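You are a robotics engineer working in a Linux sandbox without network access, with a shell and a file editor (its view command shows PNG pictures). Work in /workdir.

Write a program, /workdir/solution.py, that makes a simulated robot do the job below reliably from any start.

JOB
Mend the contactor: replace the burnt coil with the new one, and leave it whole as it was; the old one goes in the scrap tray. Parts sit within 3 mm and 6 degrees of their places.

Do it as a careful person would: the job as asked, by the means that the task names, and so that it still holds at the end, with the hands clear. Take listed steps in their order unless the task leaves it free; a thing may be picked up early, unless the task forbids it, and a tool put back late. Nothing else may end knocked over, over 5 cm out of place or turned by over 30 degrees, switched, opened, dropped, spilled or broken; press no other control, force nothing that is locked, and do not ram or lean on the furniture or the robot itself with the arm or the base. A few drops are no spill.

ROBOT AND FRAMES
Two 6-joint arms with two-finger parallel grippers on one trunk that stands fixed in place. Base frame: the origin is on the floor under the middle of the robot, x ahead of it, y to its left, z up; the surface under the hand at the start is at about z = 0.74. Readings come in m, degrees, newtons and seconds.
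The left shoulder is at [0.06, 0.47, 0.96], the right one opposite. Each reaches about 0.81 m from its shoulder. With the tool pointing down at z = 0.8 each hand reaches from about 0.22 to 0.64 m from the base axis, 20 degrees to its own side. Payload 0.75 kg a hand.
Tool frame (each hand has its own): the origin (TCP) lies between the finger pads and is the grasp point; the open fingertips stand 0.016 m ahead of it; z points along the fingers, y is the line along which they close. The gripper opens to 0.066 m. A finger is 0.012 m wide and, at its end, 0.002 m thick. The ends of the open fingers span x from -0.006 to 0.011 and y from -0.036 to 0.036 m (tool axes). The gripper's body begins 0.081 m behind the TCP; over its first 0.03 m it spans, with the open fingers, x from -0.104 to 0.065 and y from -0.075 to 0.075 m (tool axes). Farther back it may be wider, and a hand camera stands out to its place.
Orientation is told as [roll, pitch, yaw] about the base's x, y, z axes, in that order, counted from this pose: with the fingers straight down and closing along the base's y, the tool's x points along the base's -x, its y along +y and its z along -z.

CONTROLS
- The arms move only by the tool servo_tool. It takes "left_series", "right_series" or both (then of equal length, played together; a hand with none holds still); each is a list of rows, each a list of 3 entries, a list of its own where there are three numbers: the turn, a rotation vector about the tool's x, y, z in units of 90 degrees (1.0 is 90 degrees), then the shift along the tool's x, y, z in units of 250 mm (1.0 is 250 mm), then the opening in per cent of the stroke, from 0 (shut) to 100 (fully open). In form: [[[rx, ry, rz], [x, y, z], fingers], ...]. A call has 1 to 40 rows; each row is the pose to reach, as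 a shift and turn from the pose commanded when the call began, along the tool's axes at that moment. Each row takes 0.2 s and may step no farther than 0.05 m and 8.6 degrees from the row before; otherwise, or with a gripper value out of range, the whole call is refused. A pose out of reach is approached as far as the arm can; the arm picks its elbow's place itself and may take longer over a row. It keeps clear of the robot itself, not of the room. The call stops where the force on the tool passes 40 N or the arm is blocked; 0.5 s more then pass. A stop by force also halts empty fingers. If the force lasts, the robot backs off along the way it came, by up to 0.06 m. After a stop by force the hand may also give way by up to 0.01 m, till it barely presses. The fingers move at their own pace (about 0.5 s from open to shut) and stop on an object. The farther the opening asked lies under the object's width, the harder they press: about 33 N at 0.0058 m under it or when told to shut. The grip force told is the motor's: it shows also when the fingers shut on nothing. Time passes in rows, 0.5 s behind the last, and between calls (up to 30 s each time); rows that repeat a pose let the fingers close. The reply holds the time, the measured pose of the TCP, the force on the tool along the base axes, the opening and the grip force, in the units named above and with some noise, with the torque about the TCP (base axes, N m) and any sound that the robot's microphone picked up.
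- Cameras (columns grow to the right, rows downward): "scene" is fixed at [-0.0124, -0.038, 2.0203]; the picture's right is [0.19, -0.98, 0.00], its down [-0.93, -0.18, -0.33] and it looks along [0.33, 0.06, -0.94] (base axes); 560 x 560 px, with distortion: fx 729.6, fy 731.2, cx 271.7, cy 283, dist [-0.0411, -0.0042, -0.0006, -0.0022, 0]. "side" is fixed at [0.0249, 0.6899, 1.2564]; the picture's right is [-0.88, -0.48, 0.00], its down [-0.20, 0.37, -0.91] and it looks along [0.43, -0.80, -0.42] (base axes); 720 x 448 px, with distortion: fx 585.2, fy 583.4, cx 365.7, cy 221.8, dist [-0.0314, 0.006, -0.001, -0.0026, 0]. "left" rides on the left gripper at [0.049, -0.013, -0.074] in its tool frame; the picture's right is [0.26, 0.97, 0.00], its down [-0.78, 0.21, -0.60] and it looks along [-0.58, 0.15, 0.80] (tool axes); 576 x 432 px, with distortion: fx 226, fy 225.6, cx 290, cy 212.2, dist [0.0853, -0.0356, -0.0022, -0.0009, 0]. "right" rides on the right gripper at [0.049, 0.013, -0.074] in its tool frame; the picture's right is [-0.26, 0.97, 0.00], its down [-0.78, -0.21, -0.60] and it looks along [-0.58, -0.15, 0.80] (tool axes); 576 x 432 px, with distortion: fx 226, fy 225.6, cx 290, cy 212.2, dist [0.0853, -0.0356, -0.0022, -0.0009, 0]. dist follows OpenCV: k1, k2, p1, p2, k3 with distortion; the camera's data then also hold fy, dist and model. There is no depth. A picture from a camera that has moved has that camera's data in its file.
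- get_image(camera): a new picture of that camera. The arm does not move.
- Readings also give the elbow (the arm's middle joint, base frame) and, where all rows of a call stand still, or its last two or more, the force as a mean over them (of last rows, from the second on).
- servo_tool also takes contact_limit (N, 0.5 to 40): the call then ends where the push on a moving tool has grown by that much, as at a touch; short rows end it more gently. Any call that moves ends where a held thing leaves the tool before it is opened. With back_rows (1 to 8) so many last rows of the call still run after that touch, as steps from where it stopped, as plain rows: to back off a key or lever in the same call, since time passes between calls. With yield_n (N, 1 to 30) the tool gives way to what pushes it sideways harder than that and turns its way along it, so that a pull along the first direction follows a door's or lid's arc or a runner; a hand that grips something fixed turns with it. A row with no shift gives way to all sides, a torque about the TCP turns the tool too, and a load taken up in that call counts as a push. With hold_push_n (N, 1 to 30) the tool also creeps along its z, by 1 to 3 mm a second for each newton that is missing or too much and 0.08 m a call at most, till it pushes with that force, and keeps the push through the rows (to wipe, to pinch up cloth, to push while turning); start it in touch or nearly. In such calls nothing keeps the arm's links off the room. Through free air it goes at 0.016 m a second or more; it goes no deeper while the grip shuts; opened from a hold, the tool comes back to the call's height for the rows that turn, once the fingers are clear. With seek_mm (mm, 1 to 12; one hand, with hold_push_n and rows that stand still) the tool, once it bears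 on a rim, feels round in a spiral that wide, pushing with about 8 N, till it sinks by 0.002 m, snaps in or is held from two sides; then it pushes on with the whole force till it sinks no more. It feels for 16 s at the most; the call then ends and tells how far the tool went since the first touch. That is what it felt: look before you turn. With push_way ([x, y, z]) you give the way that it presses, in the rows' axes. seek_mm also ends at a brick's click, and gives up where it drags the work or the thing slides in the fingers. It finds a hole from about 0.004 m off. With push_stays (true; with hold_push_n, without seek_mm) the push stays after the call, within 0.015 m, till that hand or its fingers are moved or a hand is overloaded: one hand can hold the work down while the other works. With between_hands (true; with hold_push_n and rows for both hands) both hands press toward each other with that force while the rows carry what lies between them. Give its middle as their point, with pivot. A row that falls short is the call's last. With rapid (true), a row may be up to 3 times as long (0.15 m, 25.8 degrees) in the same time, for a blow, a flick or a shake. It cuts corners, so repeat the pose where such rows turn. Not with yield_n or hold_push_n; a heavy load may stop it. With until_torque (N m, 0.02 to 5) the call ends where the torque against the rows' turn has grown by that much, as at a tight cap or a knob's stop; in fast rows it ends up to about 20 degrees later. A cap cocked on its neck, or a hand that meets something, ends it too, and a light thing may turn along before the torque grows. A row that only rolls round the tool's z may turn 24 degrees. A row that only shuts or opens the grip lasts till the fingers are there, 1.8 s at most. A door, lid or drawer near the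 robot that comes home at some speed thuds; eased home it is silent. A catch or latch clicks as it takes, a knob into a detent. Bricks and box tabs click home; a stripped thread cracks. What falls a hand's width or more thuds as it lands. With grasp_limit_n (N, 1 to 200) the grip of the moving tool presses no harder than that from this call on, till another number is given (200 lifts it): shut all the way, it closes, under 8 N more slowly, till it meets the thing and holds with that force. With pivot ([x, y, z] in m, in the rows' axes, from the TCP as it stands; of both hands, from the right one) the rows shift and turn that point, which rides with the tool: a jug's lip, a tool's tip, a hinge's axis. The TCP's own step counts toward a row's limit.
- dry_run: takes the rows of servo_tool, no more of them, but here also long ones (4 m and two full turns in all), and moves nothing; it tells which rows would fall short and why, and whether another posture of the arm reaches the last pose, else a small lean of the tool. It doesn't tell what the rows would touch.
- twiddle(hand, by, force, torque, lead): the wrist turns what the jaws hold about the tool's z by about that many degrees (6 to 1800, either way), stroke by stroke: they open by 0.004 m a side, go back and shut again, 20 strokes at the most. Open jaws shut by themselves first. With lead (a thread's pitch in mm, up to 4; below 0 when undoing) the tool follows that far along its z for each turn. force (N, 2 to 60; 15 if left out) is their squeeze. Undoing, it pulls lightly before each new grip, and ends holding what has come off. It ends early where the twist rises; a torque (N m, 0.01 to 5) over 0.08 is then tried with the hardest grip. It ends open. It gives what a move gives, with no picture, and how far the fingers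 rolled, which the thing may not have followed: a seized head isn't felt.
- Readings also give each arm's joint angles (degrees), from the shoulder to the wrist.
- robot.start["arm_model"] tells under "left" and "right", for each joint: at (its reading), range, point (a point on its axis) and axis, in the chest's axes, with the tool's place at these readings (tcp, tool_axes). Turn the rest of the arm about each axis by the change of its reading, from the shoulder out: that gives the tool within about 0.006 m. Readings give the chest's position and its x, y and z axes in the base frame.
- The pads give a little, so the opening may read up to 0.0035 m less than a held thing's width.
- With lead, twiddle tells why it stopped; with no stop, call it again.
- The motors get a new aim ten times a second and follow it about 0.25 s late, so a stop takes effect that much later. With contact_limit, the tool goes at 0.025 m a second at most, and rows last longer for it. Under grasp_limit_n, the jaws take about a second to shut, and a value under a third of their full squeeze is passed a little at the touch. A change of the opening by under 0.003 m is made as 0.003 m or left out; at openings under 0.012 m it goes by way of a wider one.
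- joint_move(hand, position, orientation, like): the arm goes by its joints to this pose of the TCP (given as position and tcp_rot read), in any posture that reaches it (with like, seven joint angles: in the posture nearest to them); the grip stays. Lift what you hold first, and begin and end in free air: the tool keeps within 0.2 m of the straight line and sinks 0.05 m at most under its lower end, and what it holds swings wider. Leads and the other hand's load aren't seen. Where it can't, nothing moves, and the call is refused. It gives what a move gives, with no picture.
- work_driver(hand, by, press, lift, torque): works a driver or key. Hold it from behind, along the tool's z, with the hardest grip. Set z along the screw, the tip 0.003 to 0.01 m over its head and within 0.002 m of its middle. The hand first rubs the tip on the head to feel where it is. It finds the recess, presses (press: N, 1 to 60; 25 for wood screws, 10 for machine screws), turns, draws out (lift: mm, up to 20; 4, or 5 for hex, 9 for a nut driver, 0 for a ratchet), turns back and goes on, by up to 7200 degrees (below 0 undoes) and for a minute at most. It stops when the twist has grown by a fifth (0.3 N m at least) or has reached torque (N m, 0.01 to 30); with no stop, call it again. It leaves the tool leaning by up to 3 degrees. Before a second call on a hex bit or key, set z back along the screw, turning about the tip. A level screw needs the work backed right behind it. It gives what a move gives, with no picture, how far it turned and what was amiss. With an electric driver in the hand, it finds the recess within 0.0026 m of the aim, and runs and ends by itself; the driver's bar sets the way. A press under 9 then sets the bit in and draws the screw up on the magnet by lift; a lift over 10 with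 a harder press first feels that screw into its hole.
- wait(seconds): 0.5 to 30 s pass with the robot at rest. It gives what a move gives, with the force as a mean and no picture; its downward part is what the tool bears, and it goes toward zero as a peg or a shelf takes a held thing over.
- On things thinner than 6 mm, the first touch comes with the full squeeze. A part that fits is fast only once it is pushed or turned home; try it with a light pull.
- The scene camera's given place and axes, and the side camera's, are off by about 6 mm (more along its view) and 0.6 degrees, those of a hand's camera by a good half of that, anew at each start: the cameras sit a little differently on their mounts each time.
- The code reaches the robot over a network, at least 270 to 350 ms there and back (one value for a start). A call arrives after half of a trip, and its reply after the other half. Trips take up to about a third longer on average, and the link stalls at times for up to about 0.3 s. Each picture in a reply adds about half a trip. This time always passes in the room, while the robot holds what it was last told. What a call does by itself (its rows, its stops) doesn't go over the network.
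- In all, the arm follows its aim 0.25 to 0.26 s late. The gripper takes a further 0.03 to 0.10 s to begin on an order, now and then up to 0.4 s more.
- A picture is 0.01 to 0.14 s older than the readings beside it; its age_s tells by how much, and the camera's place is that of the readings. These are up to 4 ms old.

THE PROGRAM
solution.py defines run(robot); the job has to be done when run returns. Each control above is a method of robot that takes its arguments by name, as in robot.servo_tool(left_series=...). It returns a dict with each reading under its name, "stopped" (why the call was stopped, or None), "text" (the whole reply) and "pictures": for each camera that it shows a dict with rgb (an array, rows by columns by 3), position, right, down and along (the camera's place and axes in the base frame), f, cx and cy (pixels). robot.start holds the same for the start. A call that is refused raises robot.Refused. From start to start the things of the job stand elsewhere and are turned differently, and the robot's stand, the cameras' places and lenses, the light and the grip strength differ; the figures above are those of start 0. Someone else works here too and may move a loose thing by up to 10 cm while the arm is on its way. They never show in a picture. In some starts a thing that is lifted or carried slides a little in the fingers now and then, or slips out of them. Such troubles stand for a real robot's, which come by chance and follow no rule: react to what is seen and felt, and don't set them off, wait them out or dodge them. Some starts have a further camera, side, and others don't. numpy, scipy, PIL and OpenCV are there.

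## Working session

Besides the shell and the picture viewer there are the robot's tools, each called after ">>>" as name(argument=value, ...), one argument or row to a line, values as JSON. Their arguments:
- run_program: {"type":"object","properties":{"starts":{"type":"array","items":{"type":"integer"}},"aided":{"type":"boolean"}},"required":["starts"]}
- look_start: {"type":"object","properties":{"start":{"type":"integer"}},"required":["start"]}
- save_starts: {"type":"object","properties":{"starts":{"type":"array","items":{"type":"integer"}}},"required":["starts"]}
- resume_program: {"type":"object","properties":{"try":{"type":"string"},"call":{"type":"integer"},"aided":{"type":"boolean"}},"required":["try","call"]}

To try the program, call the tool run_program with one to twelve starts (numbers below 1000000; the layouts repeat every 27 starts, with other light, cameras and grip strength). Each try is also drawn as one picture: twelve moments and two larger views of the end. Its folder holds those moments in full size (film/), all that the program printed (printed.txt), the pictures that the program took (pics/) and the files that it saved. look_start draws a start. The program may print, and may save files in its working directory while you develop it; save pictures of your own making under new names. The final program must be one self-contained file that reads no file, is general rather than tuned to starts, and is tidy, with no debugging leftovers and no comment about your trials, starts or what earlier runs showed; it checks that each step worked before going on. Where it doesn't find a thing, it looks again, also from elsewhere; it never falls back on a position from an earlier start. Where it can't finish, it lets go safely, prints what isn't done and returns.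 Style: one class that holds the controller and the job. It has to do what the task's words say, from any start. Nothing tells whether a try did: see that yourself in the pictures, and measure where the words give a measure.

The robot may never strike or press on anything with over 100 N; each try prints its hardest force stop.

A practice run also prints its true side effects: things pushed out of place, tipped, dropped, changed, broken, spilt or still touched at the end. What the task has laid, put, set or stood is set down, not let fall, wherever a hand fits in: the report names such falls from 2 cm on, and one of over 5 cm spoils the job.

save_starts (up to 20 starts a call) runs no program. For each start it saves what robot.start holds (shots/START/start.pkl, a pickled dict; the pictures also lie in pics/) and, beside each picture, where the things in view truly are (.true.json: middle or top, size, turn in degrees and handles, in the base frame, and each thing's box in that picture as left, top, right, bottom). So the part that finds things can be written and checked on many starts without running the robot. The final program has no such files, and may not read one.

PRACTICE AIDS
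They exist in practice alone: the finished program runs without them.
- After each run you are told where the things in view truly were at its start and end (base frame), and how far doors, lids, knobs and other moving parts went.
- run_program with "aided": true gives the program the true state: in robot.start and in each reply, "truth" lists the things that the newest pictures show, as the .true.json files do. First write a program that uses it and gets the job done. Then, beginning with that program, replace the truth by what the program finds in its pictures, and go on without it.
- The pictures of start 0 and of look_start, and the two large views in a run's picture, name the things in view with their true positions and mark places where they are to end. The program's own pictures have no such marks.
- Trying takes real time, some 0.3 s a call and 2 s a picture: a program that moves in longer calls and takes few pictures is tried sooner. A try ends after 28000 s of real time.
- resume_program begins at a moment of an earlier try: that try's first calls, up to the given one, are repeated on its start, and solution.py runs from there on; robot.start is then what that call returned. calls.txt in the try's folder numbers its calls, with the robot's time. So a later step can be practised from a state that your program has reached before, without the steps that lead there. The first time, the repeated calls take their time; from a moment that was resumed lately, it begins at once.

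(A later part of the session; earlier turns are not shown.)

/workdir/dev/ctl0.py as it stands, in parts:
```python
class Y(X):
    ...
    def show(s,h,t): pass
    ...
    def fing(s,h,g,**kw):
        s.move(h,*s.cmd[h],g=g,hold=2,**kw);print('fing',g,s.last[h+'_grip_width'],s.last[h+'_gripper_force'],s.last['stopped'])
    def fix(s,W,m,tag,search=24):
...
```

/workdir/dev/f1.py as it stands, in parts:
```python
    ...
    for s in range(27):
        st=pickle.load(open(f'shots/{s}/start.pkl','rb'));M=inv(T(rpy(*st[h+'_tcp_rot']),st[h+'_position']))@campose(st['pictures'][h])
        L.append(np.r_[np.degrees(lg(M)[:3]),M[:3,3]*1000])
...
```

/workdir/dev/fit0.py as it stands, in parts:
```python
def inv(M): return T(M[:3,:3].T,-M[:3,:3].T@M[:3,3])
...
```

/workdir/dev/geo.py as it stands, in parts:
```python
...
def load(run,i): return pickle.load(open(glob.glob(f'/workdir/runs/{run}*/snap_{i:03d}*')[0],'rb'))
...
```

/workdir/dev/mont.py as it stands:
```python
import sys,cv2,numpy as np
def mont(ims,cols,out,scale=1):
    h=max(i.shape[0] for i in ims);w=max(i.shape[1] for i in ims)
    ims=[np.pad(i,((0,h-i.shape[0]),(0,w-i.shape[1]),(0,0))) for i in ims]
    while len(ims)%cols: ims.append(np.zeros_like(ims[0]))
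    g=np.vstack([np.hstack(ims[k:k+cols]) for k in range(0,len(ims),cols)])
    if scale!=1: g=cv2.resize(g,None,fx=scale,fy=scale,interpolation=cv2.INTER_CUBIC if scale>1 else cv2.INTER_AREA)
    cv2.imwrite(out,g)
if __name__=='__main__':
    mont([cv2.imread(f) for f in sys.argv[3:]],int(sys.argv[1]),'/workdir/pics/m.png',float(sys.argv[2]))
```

View /workdir/pics/m.png

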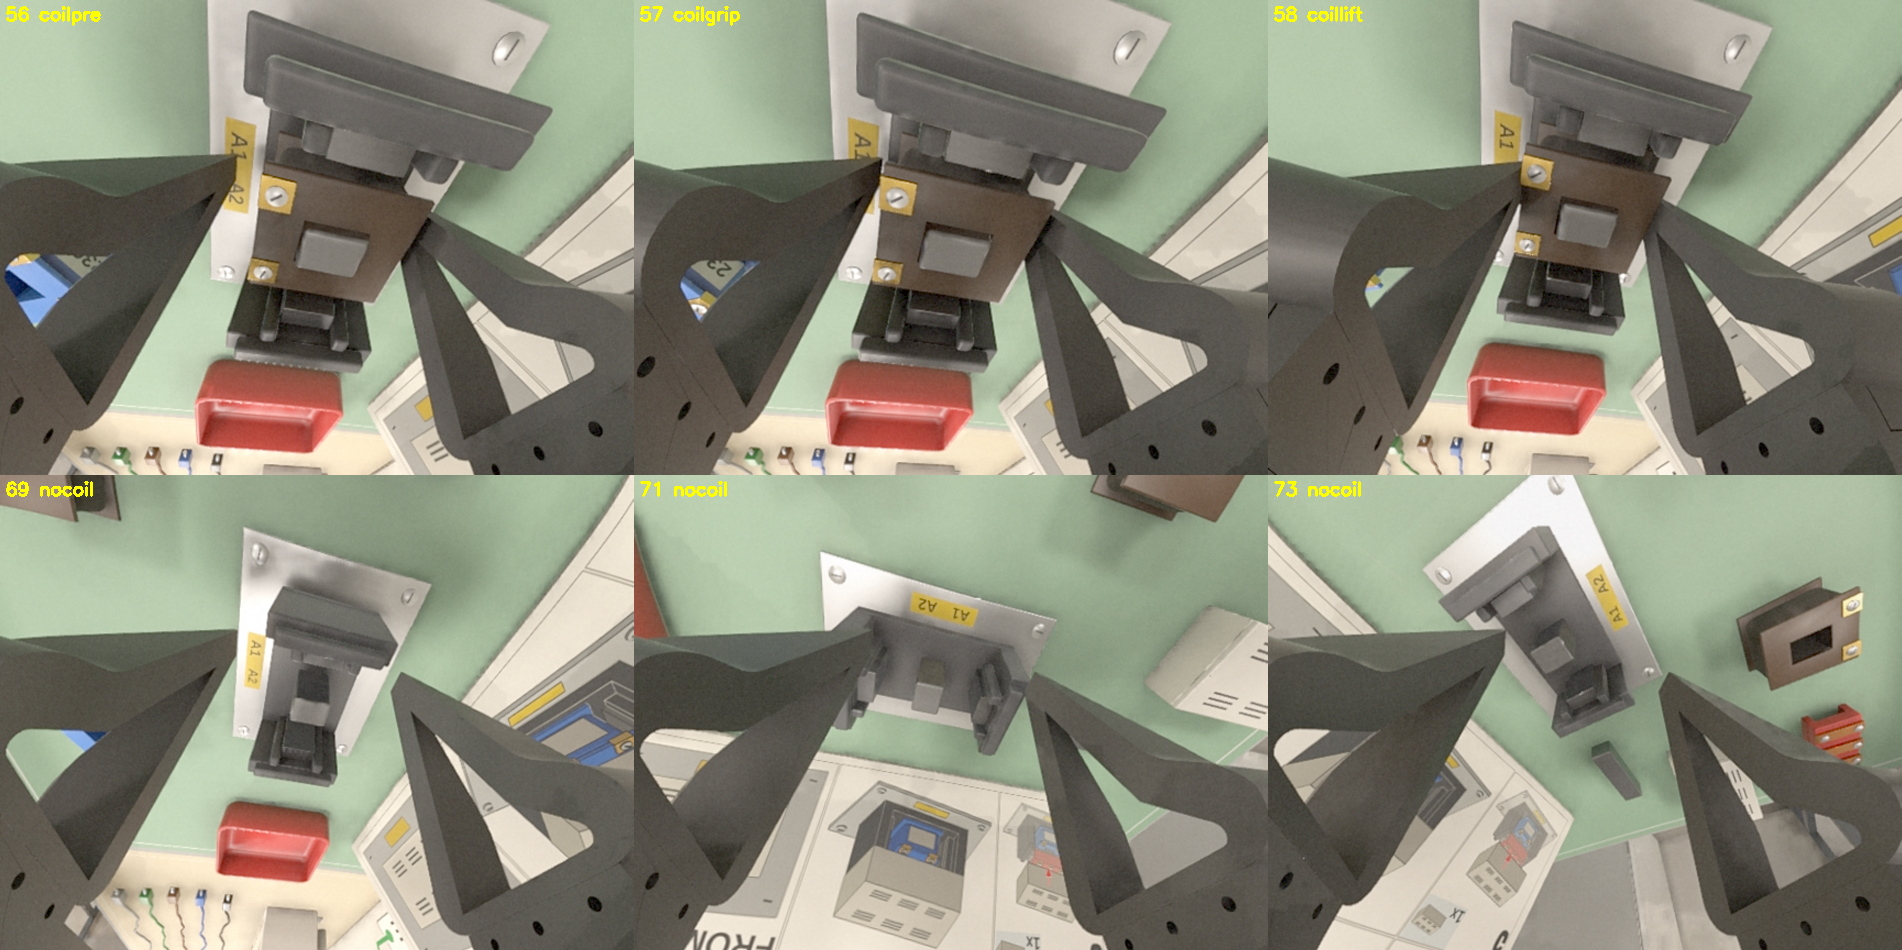

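```bash
mkdir -p /workdir/src; cd /workdir; cat > src/a_geometry.py <<'E'
"""Mend a contactor: open it, swap its burnt coil for the new one and close it again.

Every thing is known as a set of coloured boxes. The scene camera finds the things, and the hand
cameras fit their edges to a fraction of a millimetre for each grasp and each insertion.
Lengths are in metres and angles in radians, except in the tables of shapes (millimetres).
"""
from types import SimpleNamespace

import cv2
import numpy as np
from scipy.spatial.transform import Rotation

MM, DEG = 0.001, np.pi / 180
TABLE = 0.74
UP = np.array([0.0, 0.0, 1.0])


# ---------------------------------------------------------------- poses (4 x 4, or stacks of them)

def pose(rotvec=(0, 0, 0), position=(0, 0, 0)):
    rotvec, position = np.broadcast_arrays(np.array(rotvec, float), np.array(position, float))
    out = np.zeros(rotvec.shape[:-1] + (4, 4))
    turns = Rotation.from_rotvec(rotvec.reshape(-1, 3).copy()).as_matrix()
    out[..., :3, :3] = turns.reshape(rotvec.shape + (3,))
    out[..., :3, 3], out[..., 3, 3] = position, 1
    return out


def turn(axis, angle):
    return pose(np.multiply.outer(angle, np.eye(3)["xyz".index(axis)]))


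def shift(position):
    return pose(position=position)


def raised(at, height):
    return shift(np.multiply.outer(height, UP)) @ at


def about(point, rotvec):
    return pose(rotvec, point) @ shift(-np.asarray(point))


def inverse(at):
    return np.linalg.inv(at)


def apply(at, points):
    return points @ np.swapaxes(at[..., :3, :3], -1, -2) + at[..., None, :3, 3]


def rotvec_of(at):
    return Rotation.from_matrix(at[..., :3, :3]).as_rotvec()


def angle_between(a, b):
    return np.linalg.norm(rotvec_of(inverse(a) @ b), axis=-1)


def wrapped(angle):
    return (angle + np.pi) % (2 * np.pi) - np.pi


def norm(vectors):
    return np.linalg.norm(vectors, axis=-1)


# ---------------------------------------------------------------- the things

COLOURS = dict(mat=(135, 175, 135), steel=(205, 200, 200), pale=(190, 182, 168), dark=(62, 60, 60),
               iron=(80, 78, 76), red=(175, 48, 38), copper=(150, 92, 40), brass=(210, 168, 72),
               brown=(84, 58, 42), blue=(58, 105, 185), beige=(235, 212, 170))
TONES = {name: np.sqrt(np.array(rgb, np.float32) + 8) for name, rgb in COLOURS.items()}


def boxes(colour, x, y, z):
    """Boxes mirrored about x = 0 and y = 0; a span is a half width, or (inner, outer)."""
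    def spans(span):
        return [(-span, span)] if np.isscalar(span) else [span, (-span[1], -span[0])]
    return [(colour, sx, sy, z) for sx in spans(x) for sy in spans(y)]


def body(parts, colours, symmetry, pinch=0.0, seat=0.0, rim=0.0):
    """A thing made of boxes, with points along its edges.

    colours are those by which it is spotted, symmetry the number of its like turns about z, pinch
    the height of the fingertips on it, seat the height of its foot in the contactor and rim the
    height at which its foot would land if it missed its guides.
    """
    spans = np.array([part[1:] for part in parts], float)
    low, high = spans[..., 0], spans[..., 1]
    paint = np.array([-1] + [list(TONES).index(part[0]) for part in parts])

    def paint_at(points):
        inside = ((points[:, None] > low) & (points[:, None] < high)).all(2)
        return paint[(inside * np.arange(1, len(parts) + 1)).max(1)]

    points, ways = [], []
    for span in spans:
        for axis in np.flatnonzero(span[:, 1] - span[:, 0] >= 3):
            count = int((span[axis, 1] - span[axis, 0]) / 2)
            way, u, v = np.roll(np.eye(3), -axis, 0)
            along = np.outer(np.linspace(*span[axis], 2 * count + 1)[1::2], way)
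            for corner in [u * i + v * j for i in u @ span for j in v @ span]:
                a, b, c, d = (paint_at(along + corner + 0.06 * (i * u + j * v))
                              for i in (-1, 1) for j in (-1, 1))
                flat = (a == b) & (c == d) | (a == c) & (b == d)
                edge = ~flat & (np.min([a, b, c, d], 0) < 0)
                points.append((along + corner)[edge])
                ways.append(np.tile(way, (edge.sum(), 1)))
    points, first = np.unique(np.vstack(points).round(1), axis=0, return_index=True)
    half = np.array([high[:, 0].max(), high[:, 1].max(), high[:, 2].max() / 2]).round() * MM
    return SimpleNamespace(low=low * MM, high=high * MM, points=points * MM,
                           tones=np.array([TONES[part[0]] for part in parts]),
                           ways=np.vstack(ways)[first], half=half, middle=half[2] * UP,
                           colours=colours, symmetry=symmetry,
                           pinch=pinch * MM, seat=seat * MM, rim=rim * MM)


def coil(colour):
    bobbin = [box for x, y, z in ((24, 23, (0, 2)), (20.5, 19.5, (2, 28)), (24, 23, (28, 30)))
              for box in boxes(colour, (10.5, x), y, z) + boxes(colour, 10.5, (8.5, y), z)]
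    terminals = [("brass", (-24.2, -15.1), y, (30, 31)) for y in ((-20.1, -10.1), (10.1, 20.1))]
    return body(bobbin + terminals, (colour,), 1, pinch=12, seat=12, rim=46)


BODIES = {
    "base": body(boxes("steel", 50, 70, (0, 4)) + [("brass", (-44, -33.2), (-20, 20), (3, 4.02))]
                 + boxes("dark", 28, 50, (4, 12)) + boxes("dark", 28, (39, 50), (12, 52))
                 + boxes("dark", 23.5, (39, 45.5), (52, 58))
                 + boxes("dark", (11, 15), (32.5, 39), (12, 54))
                 + boxes("iron", 10, (29, 38), (12, 46)) + boxes("iron", 9.7, 7.7, (12, 46)),
                 ("steel", "pale"), 1),
    "cover": body(boxes("pale", 28, 50, (30, 33)) + boxes("pale", (24.5, 28), 50, (0, 30))
                  + boxes("pale", 24.5, (46.5, 50), (0, 30))
                  + [box for x in (12, 16, 20) for y in (9, (19, 37))
                     for box in boxes("dark", (x - 0.75, x + 0.75), y, (32, 33.02))],
                  ("steel", "pale"), 2, pinch=12, seat=52, rim=58),
    "carrier": body(boxes("red", 16, 31.5, (9.5, 17.2)) + boxes("red", (10.7, 16), 31.5, (0, 9.5))
                    + boxes("copper", 16, 5, (17.2, 20.4))
                    + boxes("copper", 16, (16, 26), (17.2, 20.4)),
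                    ("red", "copper"), 2, pinch=6, seat=52.5, rim=62),
    "armature": body(boxes("iron", 10, 38, (0, 16)), ("iron", "dark"), 2, pinch=6, seat=46, rim=58),
    "burnt coil": coil("brown"),
    "new coil": coil("blue"),
    "tray": body(boxes("red", 50, 50, (0, 4)) + boxes("red", (50, 55), 55, (0, 30))
                 + boxes("red", 50, (50, 55), (0, 30)), ("red",), 4),
}
TRAY_FLOOR = 4 * MM


def corners(low, high):
    """The eight corners of each box."""
    picks = np.array([[i, j, k] for i in (0, 1) for j in (0, 1) for k in (0, 1)], bool)
    return np.where(picks, high[..., None, :], low[..., None, :])


def hull_of(name):
    return corners(BODIES[name].middle - BODIES[name].half, BODIES[name].middle + BODIES[name].half)


def middle_of(name, at):
    return apply(at, BODIES[name].middle[None])[..., 0, :]


E
cat > src/b_vision.py <<'E'
# ---------------------------------------------------------------- seeing

def view_of(picture, camera=None):
    """A picture made ready for fitting; camera is its pose, if known better than it is given."""
    if camera is None:
        axes = np.column_stack([picture[key] for key in ("right", "down", "along")])
        camera = pose(Rotation.from_matrix(axes).as_rotvec(), picture["position"])
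    rgb = np.asarray(picture["rgb"], np.float32)[..., :3]
    soft = cv2.GaussianBlur(rgb, (0, 0), 1.0) + 4
    greenness = np.log(soft[..., 1] ** 2 / (soft[..., 0] * soft[..., 2]))
    green = (greenness > 0.3) & (soft[..., 1] > np.maximum(soft[..., 0], 70))
    if green.mean() > 0.02:
        rgb = rgb * (np.array(COLOURS["mat"]) / np.median(rgb[green], 0)).astype(np.float32)
    tone = np.sqrt(rgb + 8)
    view = SimpleNamespace(camera=camera, tone=tone, free=np.ones(rgb.shape[:2], np.uint8),
                           focal=np.array([picture["f"], picture.get("fy", picture["f"])]),
                           centre=np.array([picture["cx"], picture["cy"]]),
                           dist=np.array(picture.get("dist", np.zeros(5)), float))
    for key, blur in (("sharp", 0.7), ("blunt", 1.3)):
        smooth = cv2.GaussianBlur(tone, (0, 0), blur)
        setattr(view, key, [cv2.Sobel(smooth, -1, i, 1 - i, scale=1 / 8) for i in (1, 0)])
    return view


def project(view, points):
    local = (points - view.camera[:3, 3]) @ view.camera[:3, :3]
    x, y = np.moveaxis(local[..., :2] / np.maximum(local[..., 2:], MM), -1, 0)
    k1, k2, p1, p2, k3 = view.dist
    r = np.minimum(x * x + y * y, 3.0)
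    scale = 1 + r * (k1 + r * (k2 + r * k3))
    bent = np.stack([x * scale + 2 * p1 * x * y + p2 * (r + 2 * x * x),
                     y * scale + 2 * p2 * x * y + p1 * (r + 2 * y * y)], -1)
    return np.clip(bent * view.focal + view.centre, -5000, 5000)


def ground_point(view, pixel, height):
    lens = np.array([[view.focal[0], 0, view.centre[0]], [0, view.focal[1], view.centre[1]], UP])
    flat = cv2.undistortPoints(np.array([[pixel]], float), lens, view.dist).ravel()
    ray = view.camera[:3, :3] @ np.append(flat, 1)
    return view.camera[:3, 3] + ray * (height - view.camera[2, 3]) / ray[2]


def sample(image, pixels):
    """The picture's values at a 2-D array of pixel positions; zero outside it."""
    return cv2.remap(image, pixels.astype(np.float32), None, cv2.INTER_LINEAR)


def in_sight(view, pixels):
    inside = ((pixels > 3) & (pixels < np.array(view.free.shape[::-1]) - 4)).all(-1)
    column, row = np.moveaxis((pixels * inside[..., None]).round().astype(int), -1, 0)
    return inside & (view.free[row, column] > 0)


def fill_hull(image, pixels, value):
    hull = cv2.convexHull(pixels.round().astype(np.int32))
    cv2.fillConvexPoly(image, hull, value)


def trace(eye, rays, things):
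    """How far along each ray (1 is its length) the first thing lies, and that thing's tone."""
    depth, tone = np.full(len(rays), np.inf), np.tile(TONES["mat"], (len(rays), 1))
    for name, at in things.items():
        shape = BODIES[name]
        to_middle = middle_of(name, at) - eye
        near = np.flatnonzero(norm(np.cross(rays, to_middle)) < 1.05 * norm(shape.half) * norm(rays))
        start, ways = (eye - at[:3, 3]) @ at[:3, :3], (rays[near] @ at[:3, :3])[:, None] + 1e-12
        a, b = (shape.low - start) / ways, (shape.high - start) / ways
        enter, leave = np.minimum(a, b).max(2), np.maximum(a, b).min(2)
        enter[(enter > leave) | (enter < 0)] = np.inf
        first = enter.min(1) < depth[near]
        depth[near[first]] = enter.min(1)[first]
        tone[near[first]] = shape.tones[enter.argmin(1)[first]]
    return depth, tone


def edges_at(view, points, ways, steps):
    """Edge points in the picture; steps is the change of tone across each, zero at a mere crease."""
    pixels = project(view, points)
    along = project(view, points + ways * MM) - pixels
    normals = along[:, ::-1] * [-1, 1] / (norm(along)[:, None] + 1e-9)
    crease = norm(steps) < 1.5
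    return SimpleNamespace(points=points, pixels=pixels, normals=normals, crease=crease,
                           steps=steps / (norm(steps)[:, None] + 1e-9),
                           weights=np.minimum(norm(along), 2) * np.where(crease, 0.35, 1))


def outline(view, moving, fixed):
    """The edges of the moving things that the view should show."""
    things, eye = {**fixed, **moving}, view.camera[:3, 3]
    points = np.vstack([apply(at, BODIES[name].points) for name, at in moving.items()])
    ways = np.vstack([BODIES[name].ways @ at[:3, :3].T for name, at in moving.items()])
    seen = np.flatnonzero(in_sight(view, project(view, points)))
    rays = points[seen] - eye
    clear = (1 - trace(eye, rays, things)[0]) * norm(rays) < 0.5 * MM
    seen, rays = seen[clear], rays[clear]
    across = np.cross(rays, ways[seen])
    across *= (norm(rays) / (norm(across) + 1e-9) / view.focal[0])[:, None]
    beside = rays + np.multiply.outer([-1.6, -0.3, 0.3, 1.6], across)
    tones = trace(eye, beside.reshape(-1, 3), things)[1].reshape(4, -1, 3)
    steps = tones[3] - tones[0]
    plain = (norm(steps) < 1.5) == (norm(tones[2] - tones[1]) < 1.5)
    return edges_at(view, points[seen[plain]], ways[seen[plain]], steps[plain])


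def response(slopes, edges, pixels, pick=slice(None)):
    """How strongly the picture shows each edge (rows) at each of several pixels (columns)."""
    across = sum(sample(slope, pixels) * edges.normals[pick, None, i, None].astype(np.float32)
                 for i, slope in enumerate(slopes))
    signed = np.einsum("nsc,nc->ns", across, edges.steps[pick].astype(np.float32))
    return np.where(edges.crease[pick, None], np.abs(across.sum(2)) * 0.58, signed)


def spread(at, turns, shifts):
    """Twists that tell how unsure a pose is, by the errors about and along its axes."""
    spins = at[:3, :3].T * np.array(turns)[:, None] * DEG
    slides = at[:3, :3].T * np.array(shifts)[:, None] * MM
    return np.block([[spins, np.cross(at[:3, 3], spins)], [np.zeros((3, 3)), slides]])


def twisted(twist, point):
    return shift(np.cross(twist[..., :3], point) + twist[..., 3:]) @ about(point, twist[..., :3])


def flow(view, points, twists):
    """Pixel motion of the points (n x 2 x k) for one unit of each twist."""
    speeds = np.cross(twists[:, None, :3], points) + twists[:, None, 3:]
    return np.moveaxis(project(view, points + 0.01 * speeds) - project(view, points), 0, -1) * 100


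def scan(view, edges, twists, tries):
    """Rough matches of the edges within their spread, as (evidence, amount of each twist)."""
    total = np.cumsum(edges.weights)
    pick = np.searchsorted(total, np.linspace(0, total[-1], 162)[1:-1])
    points = edges.points[pick]
    motion = flow(view, points, twists)
    drift = motion.mean(0)
    to_shift = np.linalg.pinv(drift)
    reach = np.clip(2.5 * norm(drift), 3, 50)
    axes = [np.arange(-np.ceil(r / 2), np.ceil(r / 2) + 1) * 2 for r in reach]
    shifts = np.stack(np.meshgrid(*axes), -1).reshape(-1, 2)
    slid = np.swapaxes(motion @ to_shift @ shifts.T, 1, 2)
    draws = np.random.default_rng(0).normal(size=(tries, len(twists)))
    draws[0] = 0
    matches = []
    for amounts in draws - draws @ drift.T @ to_shift.T:
        pixels = project(view, apply(twisted(amounts @ twists, points.mean(0)), points))
        shown = np.clip(response(view.blunt, edges, pixels[:, None] + slid, pick) / 0.5, 0, 1).mean(0)
        moves = amounts + shifts @ to_shift.T
        evidence = shown - 0.25 - 0.005 * (moves ** 2).sum(1)
        matches.append((evidence.max() * total[-1], moves[evidence.argmax()]))
    return matches


def refine(view, edges_for, twists, amounts, point):
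    """Pull the edges onto the picture's; edges_for gives them for a correction of the pose."""
    for radius in (5, 3, 2, 1.5):
        edges = edges_for(twisted(amounts @ twists, point))
        if len(edges.points) < 12:
            return None
        offsets = np.arange(-radius - 0.5, radius + 0.6, 0.25)
        shown = response(view.sharp, edges,
                         edges.pixels[:, None] + offsets[:, None] * edges.normals[:, None])
        shown, offsets, before, after = shown[:, 1:-1], offsets[1:-1], shown[:, :-2], shown[:, 2:]
        peaks = (shown >= before) & (shown > after)
        appeal = peaks * np.sqrt(np.clip(shown, 0, 1)) * np.exp(-(offsets / radius) ** 2)
        best = np.arange(len(shown)), appeal.argmax(1)
        gaps = offsets[best[1]]
        strength = np.clip((shown[best] - 0.08) / 0.3, 0, 1) * (appeal[best] > 0)
        motion = np.einsum("ni,nik->nk", edges.normals, flow(view, edges.points, twists))
        change = np.zeros(len(twists))
        for _ in range(8):
            trust = edges.weights * strength / (1 + ((gaps - motion @ change) * 4 / radius) ** 2)
            change = np.linalg.solve((motion.T * trust) @ motion + 3 * np.eye(len(twists)),
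                                     (motion.T * trust) @ gaps - 3 * amounts)
        amounts = amounts + change
    matched = strength * np.clip(2.5 - 2 * np.abs(gaps - motion @ change), 0, 1)
    score = np.average(matched, weights=edges.weights)
    return SimpleNamespace(correction=twisted(amounts @ twists, point), score=score,
                           size=edges.weights.sum(), surprise=norm(amounts),
                           evidence=(score - 0.4) * edges.weights.sum() - amounts @ amounts)


def best_match(view, models, twists, tries):
    """The best fit among several models, each a function that gives edges for a correction."""
    rough = []
    for index, edges_for in enumerate(models):
        edges = edges_for(np.eye(4))
        if len(edges.points) >= 12:
            rough += [(evidence, index, amounts, edges.points.mean(0))
                      for evidence, amounts in scan(view, edges, twists, tries)]
    fits = []
    for _, index, amounts, point in sorted(rough, key=lambda match: -match[0])[:3 + len(rough) // 12]:
        found = refine(view, models[index], twists, amounts, point)
        if found:
            found.index = index
            fits.append(found)
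    return max(fits, key=lambda found: found.evidence, default=None)


def fit(view, guesses, fixed, twists, tries):
    """Fit things to the view. Each guess holds the poses of things that move as one."""
    def moved(guess, correction):
        return {name: correction @ at for name, at in guess.items()}

    models = [lambda correction, guess=guess: outline(view, moved(guess, correction), fixed)
              for guess in guesses]
    found = best_match(view, models, twists, tries)
    if found:
        found.poses = moved(guesses[found.index], found.correction)
    return found


def colour_map(view):
    """The name of the nearest known colour at each pixel, whatever its shading."""
    tone = cv2.GaussianBlur(view.tone, (0, 0), 0.7)
    misses = []
    for known in TONES.values():
        shade = tone @ known / (known @ known)
        misses.append(norm(tone - shade[..., None] * known) + 4 * np.maximum(np.abs(shade - 1) - 0.1, 0))
    return np.array(list(TONES))[np.argmin(misses, 0)]


def silhouette(view, things, margin):
    mask = np.zeros(view.free.shape, np.uint8)
    for name, at in things.items():
        for box in corners(BODIES[name].low, BODIES[name].high):
            fill_hull(mask, project(view, apply(at, box)), 1)
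    return cv2.dilate(mask, np.ones((2 * margin + 1,) * 2, np.uint8)) > 0


def sightings(view, name, others, count):
    """Places on the table where the view shows the thing's colours in the midst of the mat."""
    shape, colours = BODIES[name], colour_map(view)
    like = np.isin(colours, shape.colours) & ~silhouette(view, others, 1) & (view.free > 0)
    distance = norm(ground_point(view, view.centre, TABLE) - view.camera[:3, 3])
    size = np.sqrt(shape.half[0] * shape.half[1]) * view.focal[0] / distance
    inner, outer = (cv2.GaussianBlur(like.astype(np.float32), (0, 0), k * size) for k in (0.6, 1.6))
    around = cv2.GaussianBlur((colours == "mat").astype(np.float32), (0, 0), 1.6 * size)
    appeal = (inner - outer) * around
    places = []
    for _ in range(count):
        _, top, _, pixel = cv2.minMaxLoc(appeal)
        if top < 0.01:
            break
        places.append(ground_point(view, pixel, TABLE + 1.5 * shape.half[2]) * [1, 1, 0] + TABLE * UP)
        cv2.circle(appeal, pixel, int(1.5 * size), 0, -1)
    return places


E
cat > dev/v1.py <<'E'
import sys,pickle,json,glob,time
exec(open('/workdir/src/a_geometry.py').read()+open('/workdir/src/b_vision.py').read())
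sys.path.insert(0,'/workdir/dev')
from mont import mont
np.set_printoptions(suppress=True,precision=2,linewidth=170)
def drawfit(view,moving,fixed,im=None,s=2,rgb=None,col=(0,255,255)):
    if im is None:
        im=cv2.resize((np.clip((view.tone**2-8)/255,0,1)**.7*255).astype(np.uint8)[...,::-1],None,fx=s,fy=s,interpolation=cv2.INTER_CUBIC)
    e=outline(view,moving,fixed)
    for u,c in zip(e.pixels,e.crease): cv2.circle(im,tuple(np.round(((u+.5)*s-.5)*16).astype(int).tolist()),10,(255,255,0) if c else col,-1,cv2.LINE_AA,4)
    return im
if __name__=='__main__':
    for n,b in BODIES.items(): print(n,len(b.low),len(b.points),b.half)
    ims=[]
    for s in range(27):
        st=pickle.load(open(f'/workdir/shots/{s}/start.pkl','rb'));th={}
        for f in glob.glob(f'/workdir/shots/{s}/pics/*.true.json'):
            for t in json.load(open(f))['things']:
                if 'centre' in t: th[t['name']]=t
        v=view_of(st['pictures']['scene']);things={};t0=time.time();out=f'{s:2d}'
        for name,tn in(('base','arc cover'),('tray','scrap tray'),('new coil','new coil')):
            fits=[]
            for p in sightings(v,name,things,3):
                gs=[{name:shift(p)@turn('z',a*DEG)} for a in range(0,360//BODIES[name].symmetry,15)]
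                if name=='base':
                    for g in gs: g['cover']=raised(g['base'],.052)
                f=fit(v,gs,things,spread(shift(p),(.1,.1,5),(9,9,.5)),1)
                if f: fits.append(f)
            if not fits: out+=' | none';continue
            f=max(fits,key=lambda f:f.evidence);at=f.poses[name]
            t=th.get(tn);e=(at[:2,3]-t['centre'][:2])*1000 if t else np.zeros(2)
            dy=(np.degrees(rotvec_of(at)[2])-(t['yaw']+90 if t else 0));per=360/BODIES[name].symmetry;dy=(dy+per/2)%per-per/2
            out+=f' | {f.score:.2f} {f.size:4.0f} {e[0]:5.0f} {e[1]:5.0f} {dy:5.1f}'
            if f.score>.5: things.update(f.poses)
        print(out,round(time.time()-t0,1))
        cm=colour_map(v);im=np.zeros(cm.shape+(3,),np.uint8)
        for k,c in COLOURS.items(): im[cm==k]=c[::-1]
        ims.append(cv2.resize(im,(320,320),interpolation=cv2.INTER_AREA))
    mont(ims,6,'/workdir/pics/m.png')
E
python3 dev/v1.py
```

```text
base 14 2060 [0.05 0.07 0.03]
cover 23 1036 [0.03 0.05 0.02]
carrier 6 610 [0.02 0.03 0.01]
armature 1 224 [0.01 0.04 0.01]
burnt coil 14 768 [0.02 0.02 0.02]
new coil 14 768 [0.02 0.02 0.02]
tray 5 954 [0.06 0.06 0.01]
 0 | 0.74  397     5   -18   0.0 | 0.56  193     3   -17  -2.9 | 0.65  152     4   -19   0.1 6.3
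 1 | 0.69  397    -9    24  -0.5 | 0.53  206    -8    17  -0.5 | 0.59  160   -10    21  -1.2 5.6
 2 | 0.84  374     4    17  -0.1 | 0.27  254   -11    21  39.3 | 0.92  196     5    16  -0.2 5.0
 3 | 0.92  416    12     7   0.8 | 0.54  285    12     6   0.6 | 0.77  180    11     6   0.3 6.0
 4 | 0.69  403    -8     3   0.0 | 0.25  197    46   -23   0.5 | 0.77  109    -7     2   0.5 6.0
 5 | 0.58  364     6    16   0.1 | 0.60  262     6    10   0.4 | 0.81  165     5    16   1.0 5.8
 6 | 0.72  326    11     6   0.2 | 0.45  256     2    11   0.2 | 0.83  168    10     6  -0.4 5.8
 7 | 0.92  375    -4   -10   0.0 | 0.45  233    -6    -8  -0.1 | 0.70  143    -4    -9   0.1 7.1
 8 | 0.65  389    -6   -16  -0.0 | 0.49  192   -13   -10   1.8 | 0.79  145    -7   -15   0.9 6.4
 9 | 0.62  468     8   -13   0.4 | 0.51  238     7   -11   0.1 | 0.79  160     8   -14   0.7 6.5
10 | 0.73  469     9    15   0.9 | 0.46  218     7    14  -3.4 | 0.83  151     9    12   1.9 6.1
11 | 0.70  384     5   -17  -0.7 | 0.55  201     3   -16  -0.8 | 0.69  125     3   -15  -1.1 5.6
12 | 0.73  411    -7    -3  -0.3 | 0.41  286    -8    -3   5.3 | 0.81  145    -9    -2  -0.6 5.5
13 | 0.75  394    -4     7   0.5 | 0.78  240    -5     9   0.8 | 0.67  164    -3     6  -0.1 5.8
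14 | 0.33  279   -16   -15 -89.0 | 0.27  224     3    18 -13.2 | 0.79  162    -3     5   0.3 6.0
15 | 0.34  454    -1   -34 -179.6 | 0.44  264    -1    -3   1.0 | 0.84  153    -1    -5  -0.4 6.1
16 | 0.59  432    -3    -8  -0.4 | 0.49  226    -8    -7   2.9 | 0.82  163    -5    -8  -0.1 5.8
17 | 0.71  501    -3     2   0.0 | 0.54  249    -5     1   0.4 | 0.89  174    -5     2  -0.1 4.9
18 | 0.72  415    -2    -9   0.4 | 0.47  216    -4    -5   0.5 | 0.81  154    -1    -9   0.1 5.9
19 | 0.77  424     6     5   0.7 | 0.58  226     6     6   1.0 | 0.84  135     6     7  -0.0 6.3
20 | 0.60  422    -0    -4   0.4 | 0.25  197   -43    21  43.0 | 0.82  139    -0    -2   0.5 6.1
21 | 0.70  368    -6    16  -0.7 | 0.28  248    16    36  -3.6 | 0.85  184    -7    18  -0.8 6.4
22 | 0.75  333     5    -3  -1.2 | 0.46  241     0    -5  -1.2 | 0.75  142     1    -3  -0.2 5.8
23 | 0.77  344     3     0  -0.6 | 0.35  123   344    77  -9.3 | 0.70  204     3     6  -1.6 5.7
24 | 0.52  438    -0    -5   0.0 | 0.29  226   -15   -76  37.9 | 0.82  177    -0    -5  -1.5 6.3
25 | 0.72  442     6    -1  -0.3 | 0.39  206     0     4   4.5 | 0.84  137     4    -2  -0.3 6.3
26 | 0.65  449    -5    -7   0.3 | 0.28  224    26    -7   1.5 | 0.66  149    -4    -7  -0.3 5.0
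```

View /workdir/pics/m.png

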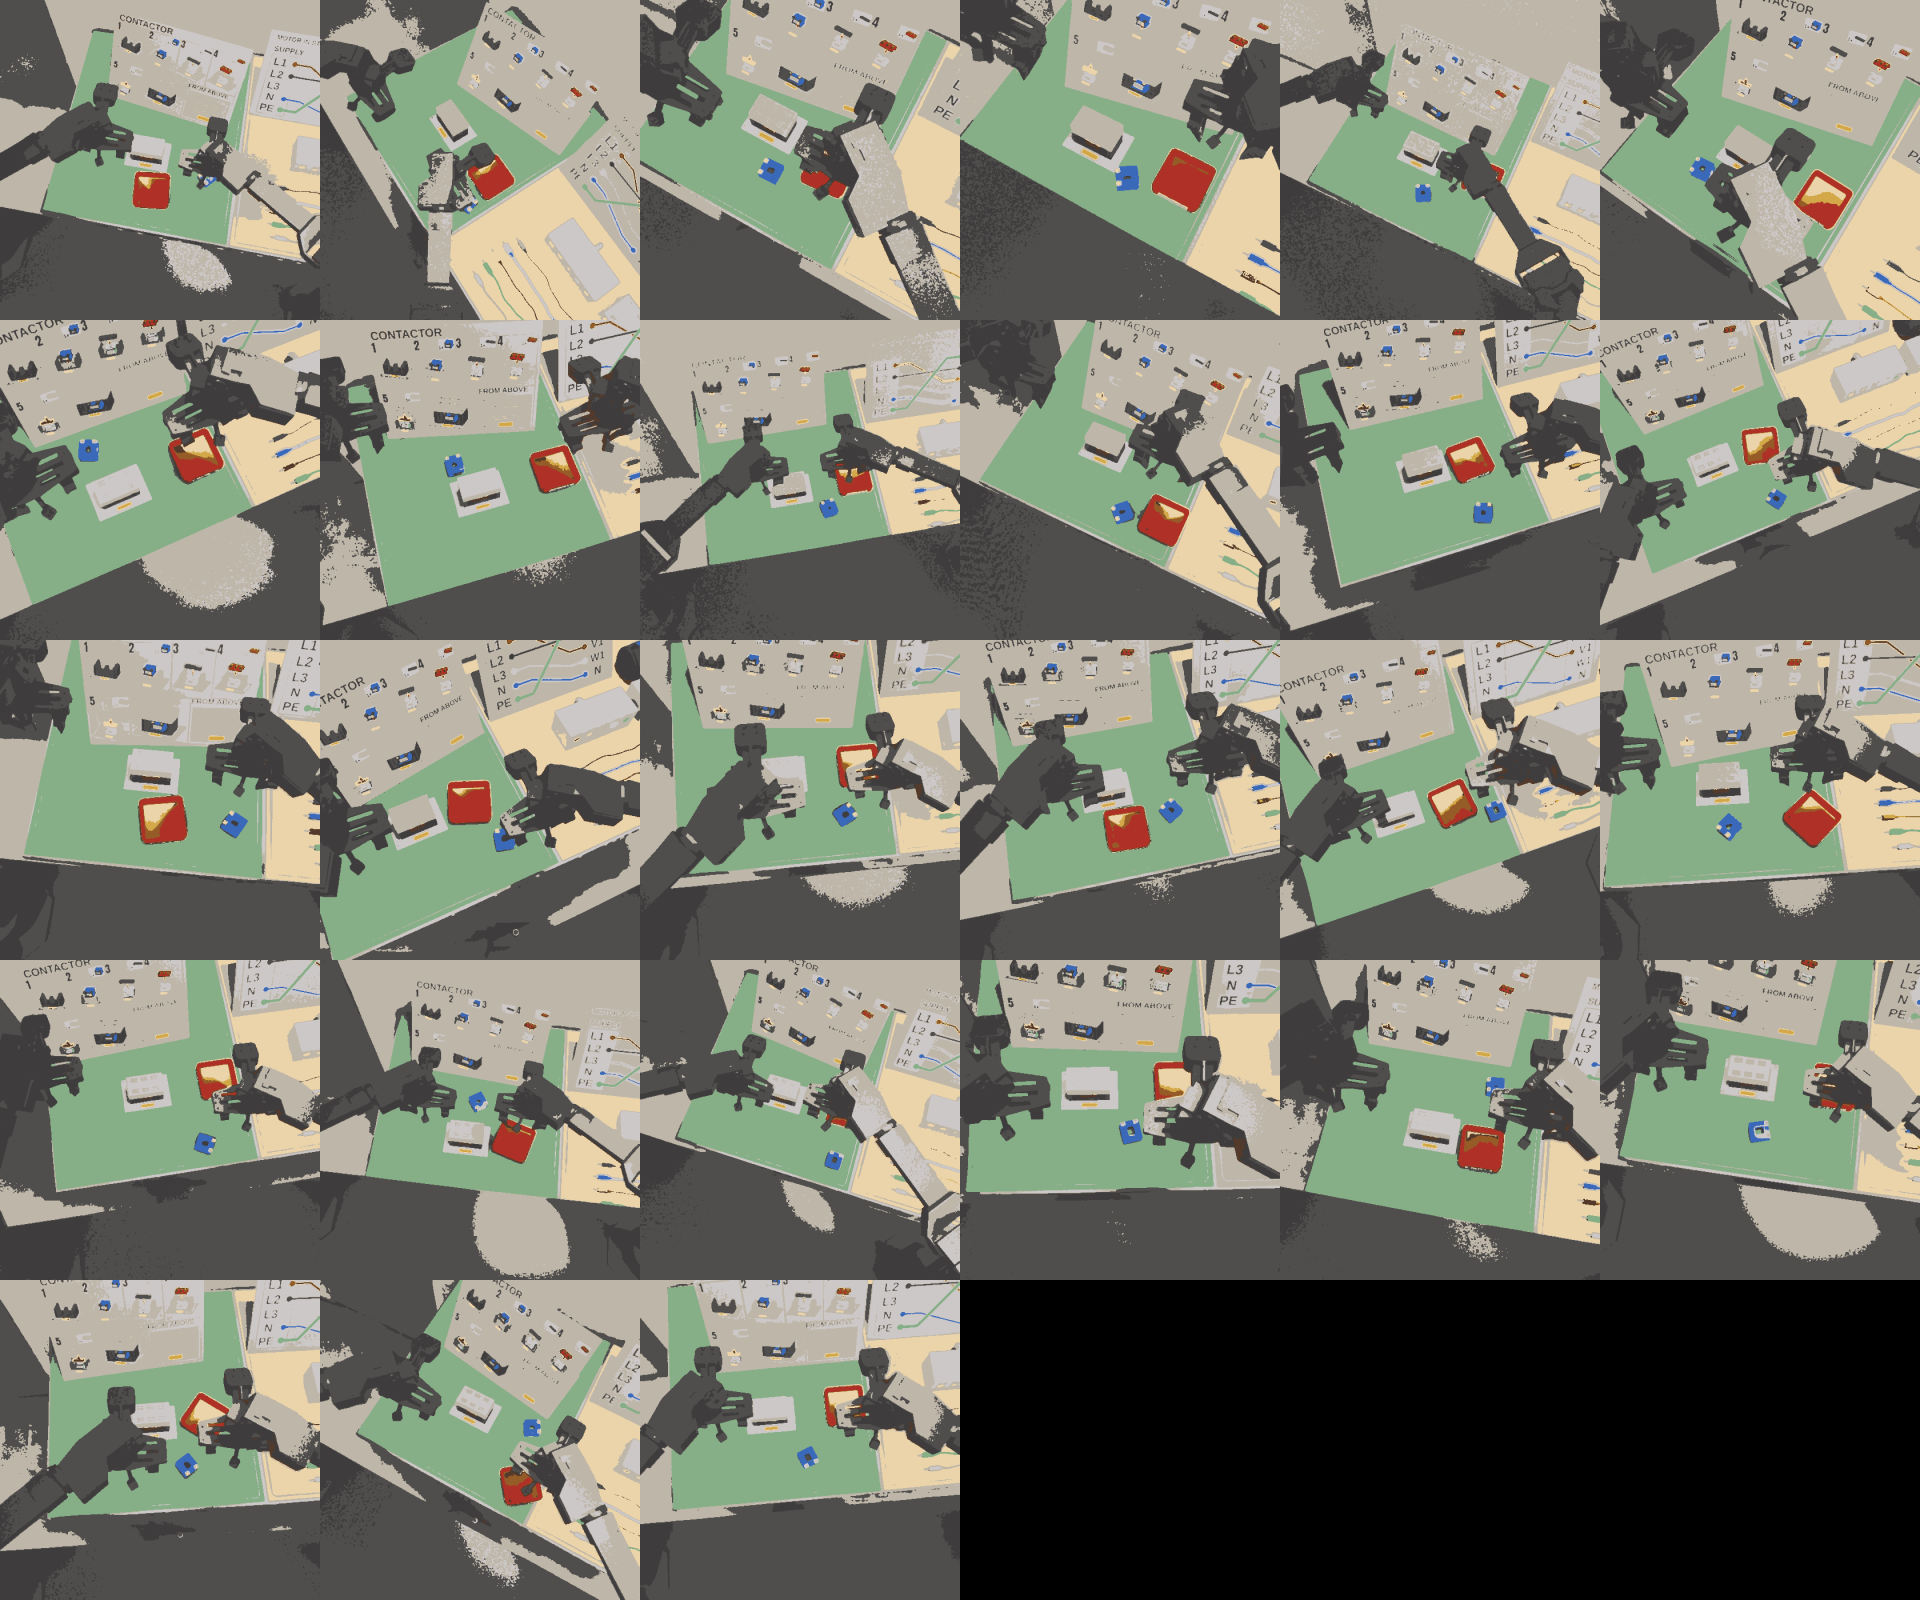

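```bash
cd /workdir; cat > dev/v2.py <<'E'
exec(open('/workdir/dev/v1.py').read().split("if __name__")[0])
def tool_of(r,h): return pose(Rotation.from_euler('xyz',r[h+'_tcp_rot'],degrees=True).as_rotvec(),r[h+'_position'])@turn('y',np.pi)
def load(run,i): return pickle.load(open(glob.glob(f'/workdir/runs/{run}*/snap_{i:03d}*')[0],'rb'))
E
cat > dev/f2.py <<'E'
exec(open('/workdir/dev/v2.py').read())
from scipy.optimize import least_squares
# finger outline: upper silhouette, tip, far edge
par=np.array([17.1,18.6,-20., 9.3,3.0,17.7, 9.7,.2,17.7, 0.1,.1,17.7, -23.,6.44,-50])
def lines(par):
    U,A2,A,B,F=par.reshape(5,3);return [(U,A2),(A,B),(B,F)]
def fpoints(par,w):
    P=[];D=[]
    for side in(-1,1):
        for k,(a,b) in enumerate(lines(par)):
            n=(24,8,36)[k];s=(np.arange(n)+1)/(n+1)
            P.append((a+s[:,None]*(b-a)+[0,w*500,0])*[1,side,1]*MM);D.append(np.tile((b-a)/norm(b-a)*[1,side,1]*side,(n,1)))
    return np.vstack(P),np.vstack(D)
step=TONES['mat']-TONES['dark']
def cal(pic,tool,w,par):
    v=view_of(pic);v.camera=inverse(tool)@v.camera;P,D=fpoints(par,w)
    f=best_match(v,[lambda c:edges_at(v,apply(c,P),D@c[:3,:3].T,np.tile(step,(len(P),1)))],spread(v.camera,(.3,.3,.3),(2,2,3.5)),24)
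    return v,f
V=[]
for i in list(range(0,4))+list(range(6,10)):
    d=load('007',i);h=d['cam'];w=d['read'][h+'_grip_width'];w=round(w/.0165)*.0165
    v,f=cal(d['pic'],tool_of(d['read'],h),w,par);M=inverse(f.correction)@v.camera
    print(i,h,w,round(f.score,2),M[:3,3]*1000,np.degrees(rotvec_of(f.correction)),(M[:3,3]-v.camera[:3,3])*1000)
for h in('left','right'):
  L=[]
  for s in range(27):
    st=pickle.load(open(f'/workdir/shots/{s}/start.pkl','rb'))
    v,f=cal(st['pictures'][h],tool_of(st,h),.066,par);M=inverse(f.correction)@v.camera
    L.append(np.r_[f.score,M[:3,3]*1000,(M[:3,3]-v.camera[:3,3])*1000,np.degrees(rotvec_of(M))])
  L=np.array(L);print(L[:12]);k=L[:,0]>.5;print(h,k.sum(),L[k].mean(0),L[k].std(0))
E
python3 dev/f2.py
```

```text
0 right 0.066 0.96 [ 47.83  12.03 -76.49] [0.06 0.06 0.  ] [-0.86 -1.38 -3.28]
1 right 0.0495 1.0 [ 47.35  11.77 -75.32] [ 0.13 -0.   -0.01] [-1.63 -1.2  -1.98]
2 right 0.033 0.96 [ 47.77  11.91 -76.47] [ 0.16 -0.03 -0.02] [-0.85 -1.33 -3.  ]
3 right 0.0165 0.85 [ 46.83  11.12 -73.05] [-0.01  0.01  0.1 ] [-1.83 -2.06  0.41]
6 left 0.066 0.91 [ 49.14 -12.67 -75.33] [0.16 0.14 0.12] [ 0.39  1.46 -0.99]
7 left 0.0495 0.97 [ 48.65 -12.36 -74.3 ] [0.08 0.05 0.08] [-0.07  1.59  0.23]
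8 left 0.033 0.93 [ 49.05 -12.37 -75.28] [-0.02 -0.03  0.04] [ 0.26  1.73 -0.86]
9 left 0.0165 0.88 [ 49.74 -12.56 -76.66] [ 0.03 -0.04 -0.03] [ 1.09  1.46 -2.06]
[[  0.97  55.47  -9.52 -76.12   7.72   2.81  -2.   -30.91 -23.93  72.22]
 [  0.98  57.39 -15.4  -77.71  10.    -2.15  -3.24 -31.01 -23.96  72.54]
 [  0.92  46.6  -14.76 -71.1   -1.52  -1.61   3.08 -31.36 -24.15  72.44]
 [  0.98  50.67 -17.34 -70.88   2.28  -3.42   3.41 -31.2  -24.03  72.87]
 [  0.98  49.32 -12.5  -75.44  -0.31   0.07  -0.88 -31.39 -23.99  72.29]
 [  0.92  51.05 -12.56 -74.27   1.6    0.39   0.32 -31.25 -24.03  72.47]
 [  0.92  49.58 -16.26 -81.34  -0.11  -2.22  -6.96 -31.27 -24.35  72.19]
 [  0.95  48.17 -13.74 -69.56   0.55  -0.6    4.85 -31.25 -24.14  72.48]
 [  0.94  56.04 -14.87 -78.21   6.33  -2.67  -3.58 -31.13 -24.19  72.77]
 [  0.99  55.06 -13.58 -80.47   6.14  -1.8   -6.32 -31.31 -23.99  72.83]
 [  0.96  53.84 -16.22 -78.16   4.58  -2.06  -3.44 -31.15 -24.08  72.38]
 [  0.85  45.28 -11.36 -68.79  -4.25   1.58   5.7  -31.28 -24.09  72.34]]
left 27 [  0.94  51.05 -12.96 -75.19   2.31  -0.07  -0.77 -31.23 -24.05  72.5 ] [0.04 3.31 2.37 3.72 3.55 2.17 3.68 0.12 0.12 0.22]
[[  0.96  54.95  12.99 -77.34   6.46   0.18  -3.84 -25.71 -33.4  100.87]
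 [  0.93  54.75  15.39 -79.6    6.06   2.3   -5.98 -25.8  -33.24 100.83]
 [  0.99  53.51  15.11 -79.75   4.83   2.38  -6.17 -25.78 -33.42 100.94]
 [  0.99  54.57  14.37 -75.     5.73   1.28  -1.39 -25.7  -33.16 100.81]
 [  0.87  47.82  11.94 -76.54  -0.82  -1.21  -3.13 -25.84 -33.3  100.69]
 [  0.9   52.93  15.76 -76.32   4.57   2.41  -2.86 -25.9  -33.37 100.9 ]
 [  0.95  47.01  11.18 -70.95  -1.81  -2.14   2.47 -25.81 -33.57 100.68]
 [  0.95  47.67   9.41 -70.33  -0.87  -3.36   3.13 -25.71 -33.35 100.84]
 [  0.97  52.8   11.68 -79.34   4.41  -1.43  -5.83 -25.93 -33.42 100.86]
 [  0.95  51.13  14.9  -74.53   2.6    2.06  -0.78 -25.65 -33.32 100.76]
 [  0.94  48.87  14.7  -73.2    0.08   1.61   0.03 -25.79 -33.46 100.93]
 [  0.9   49.79  14.22 -76.     1.45   1.19  -2.28 -25.87 -33.58 101.11]]
right 27 [  0.94  51.11  13.65 -75.01   2.55   0.73  -1.51 -25.82 -33.38 100.83] [0.03 2.77 1.96 3.21 2.8  2.03 3.32 0.09 0.11 0.11]
```

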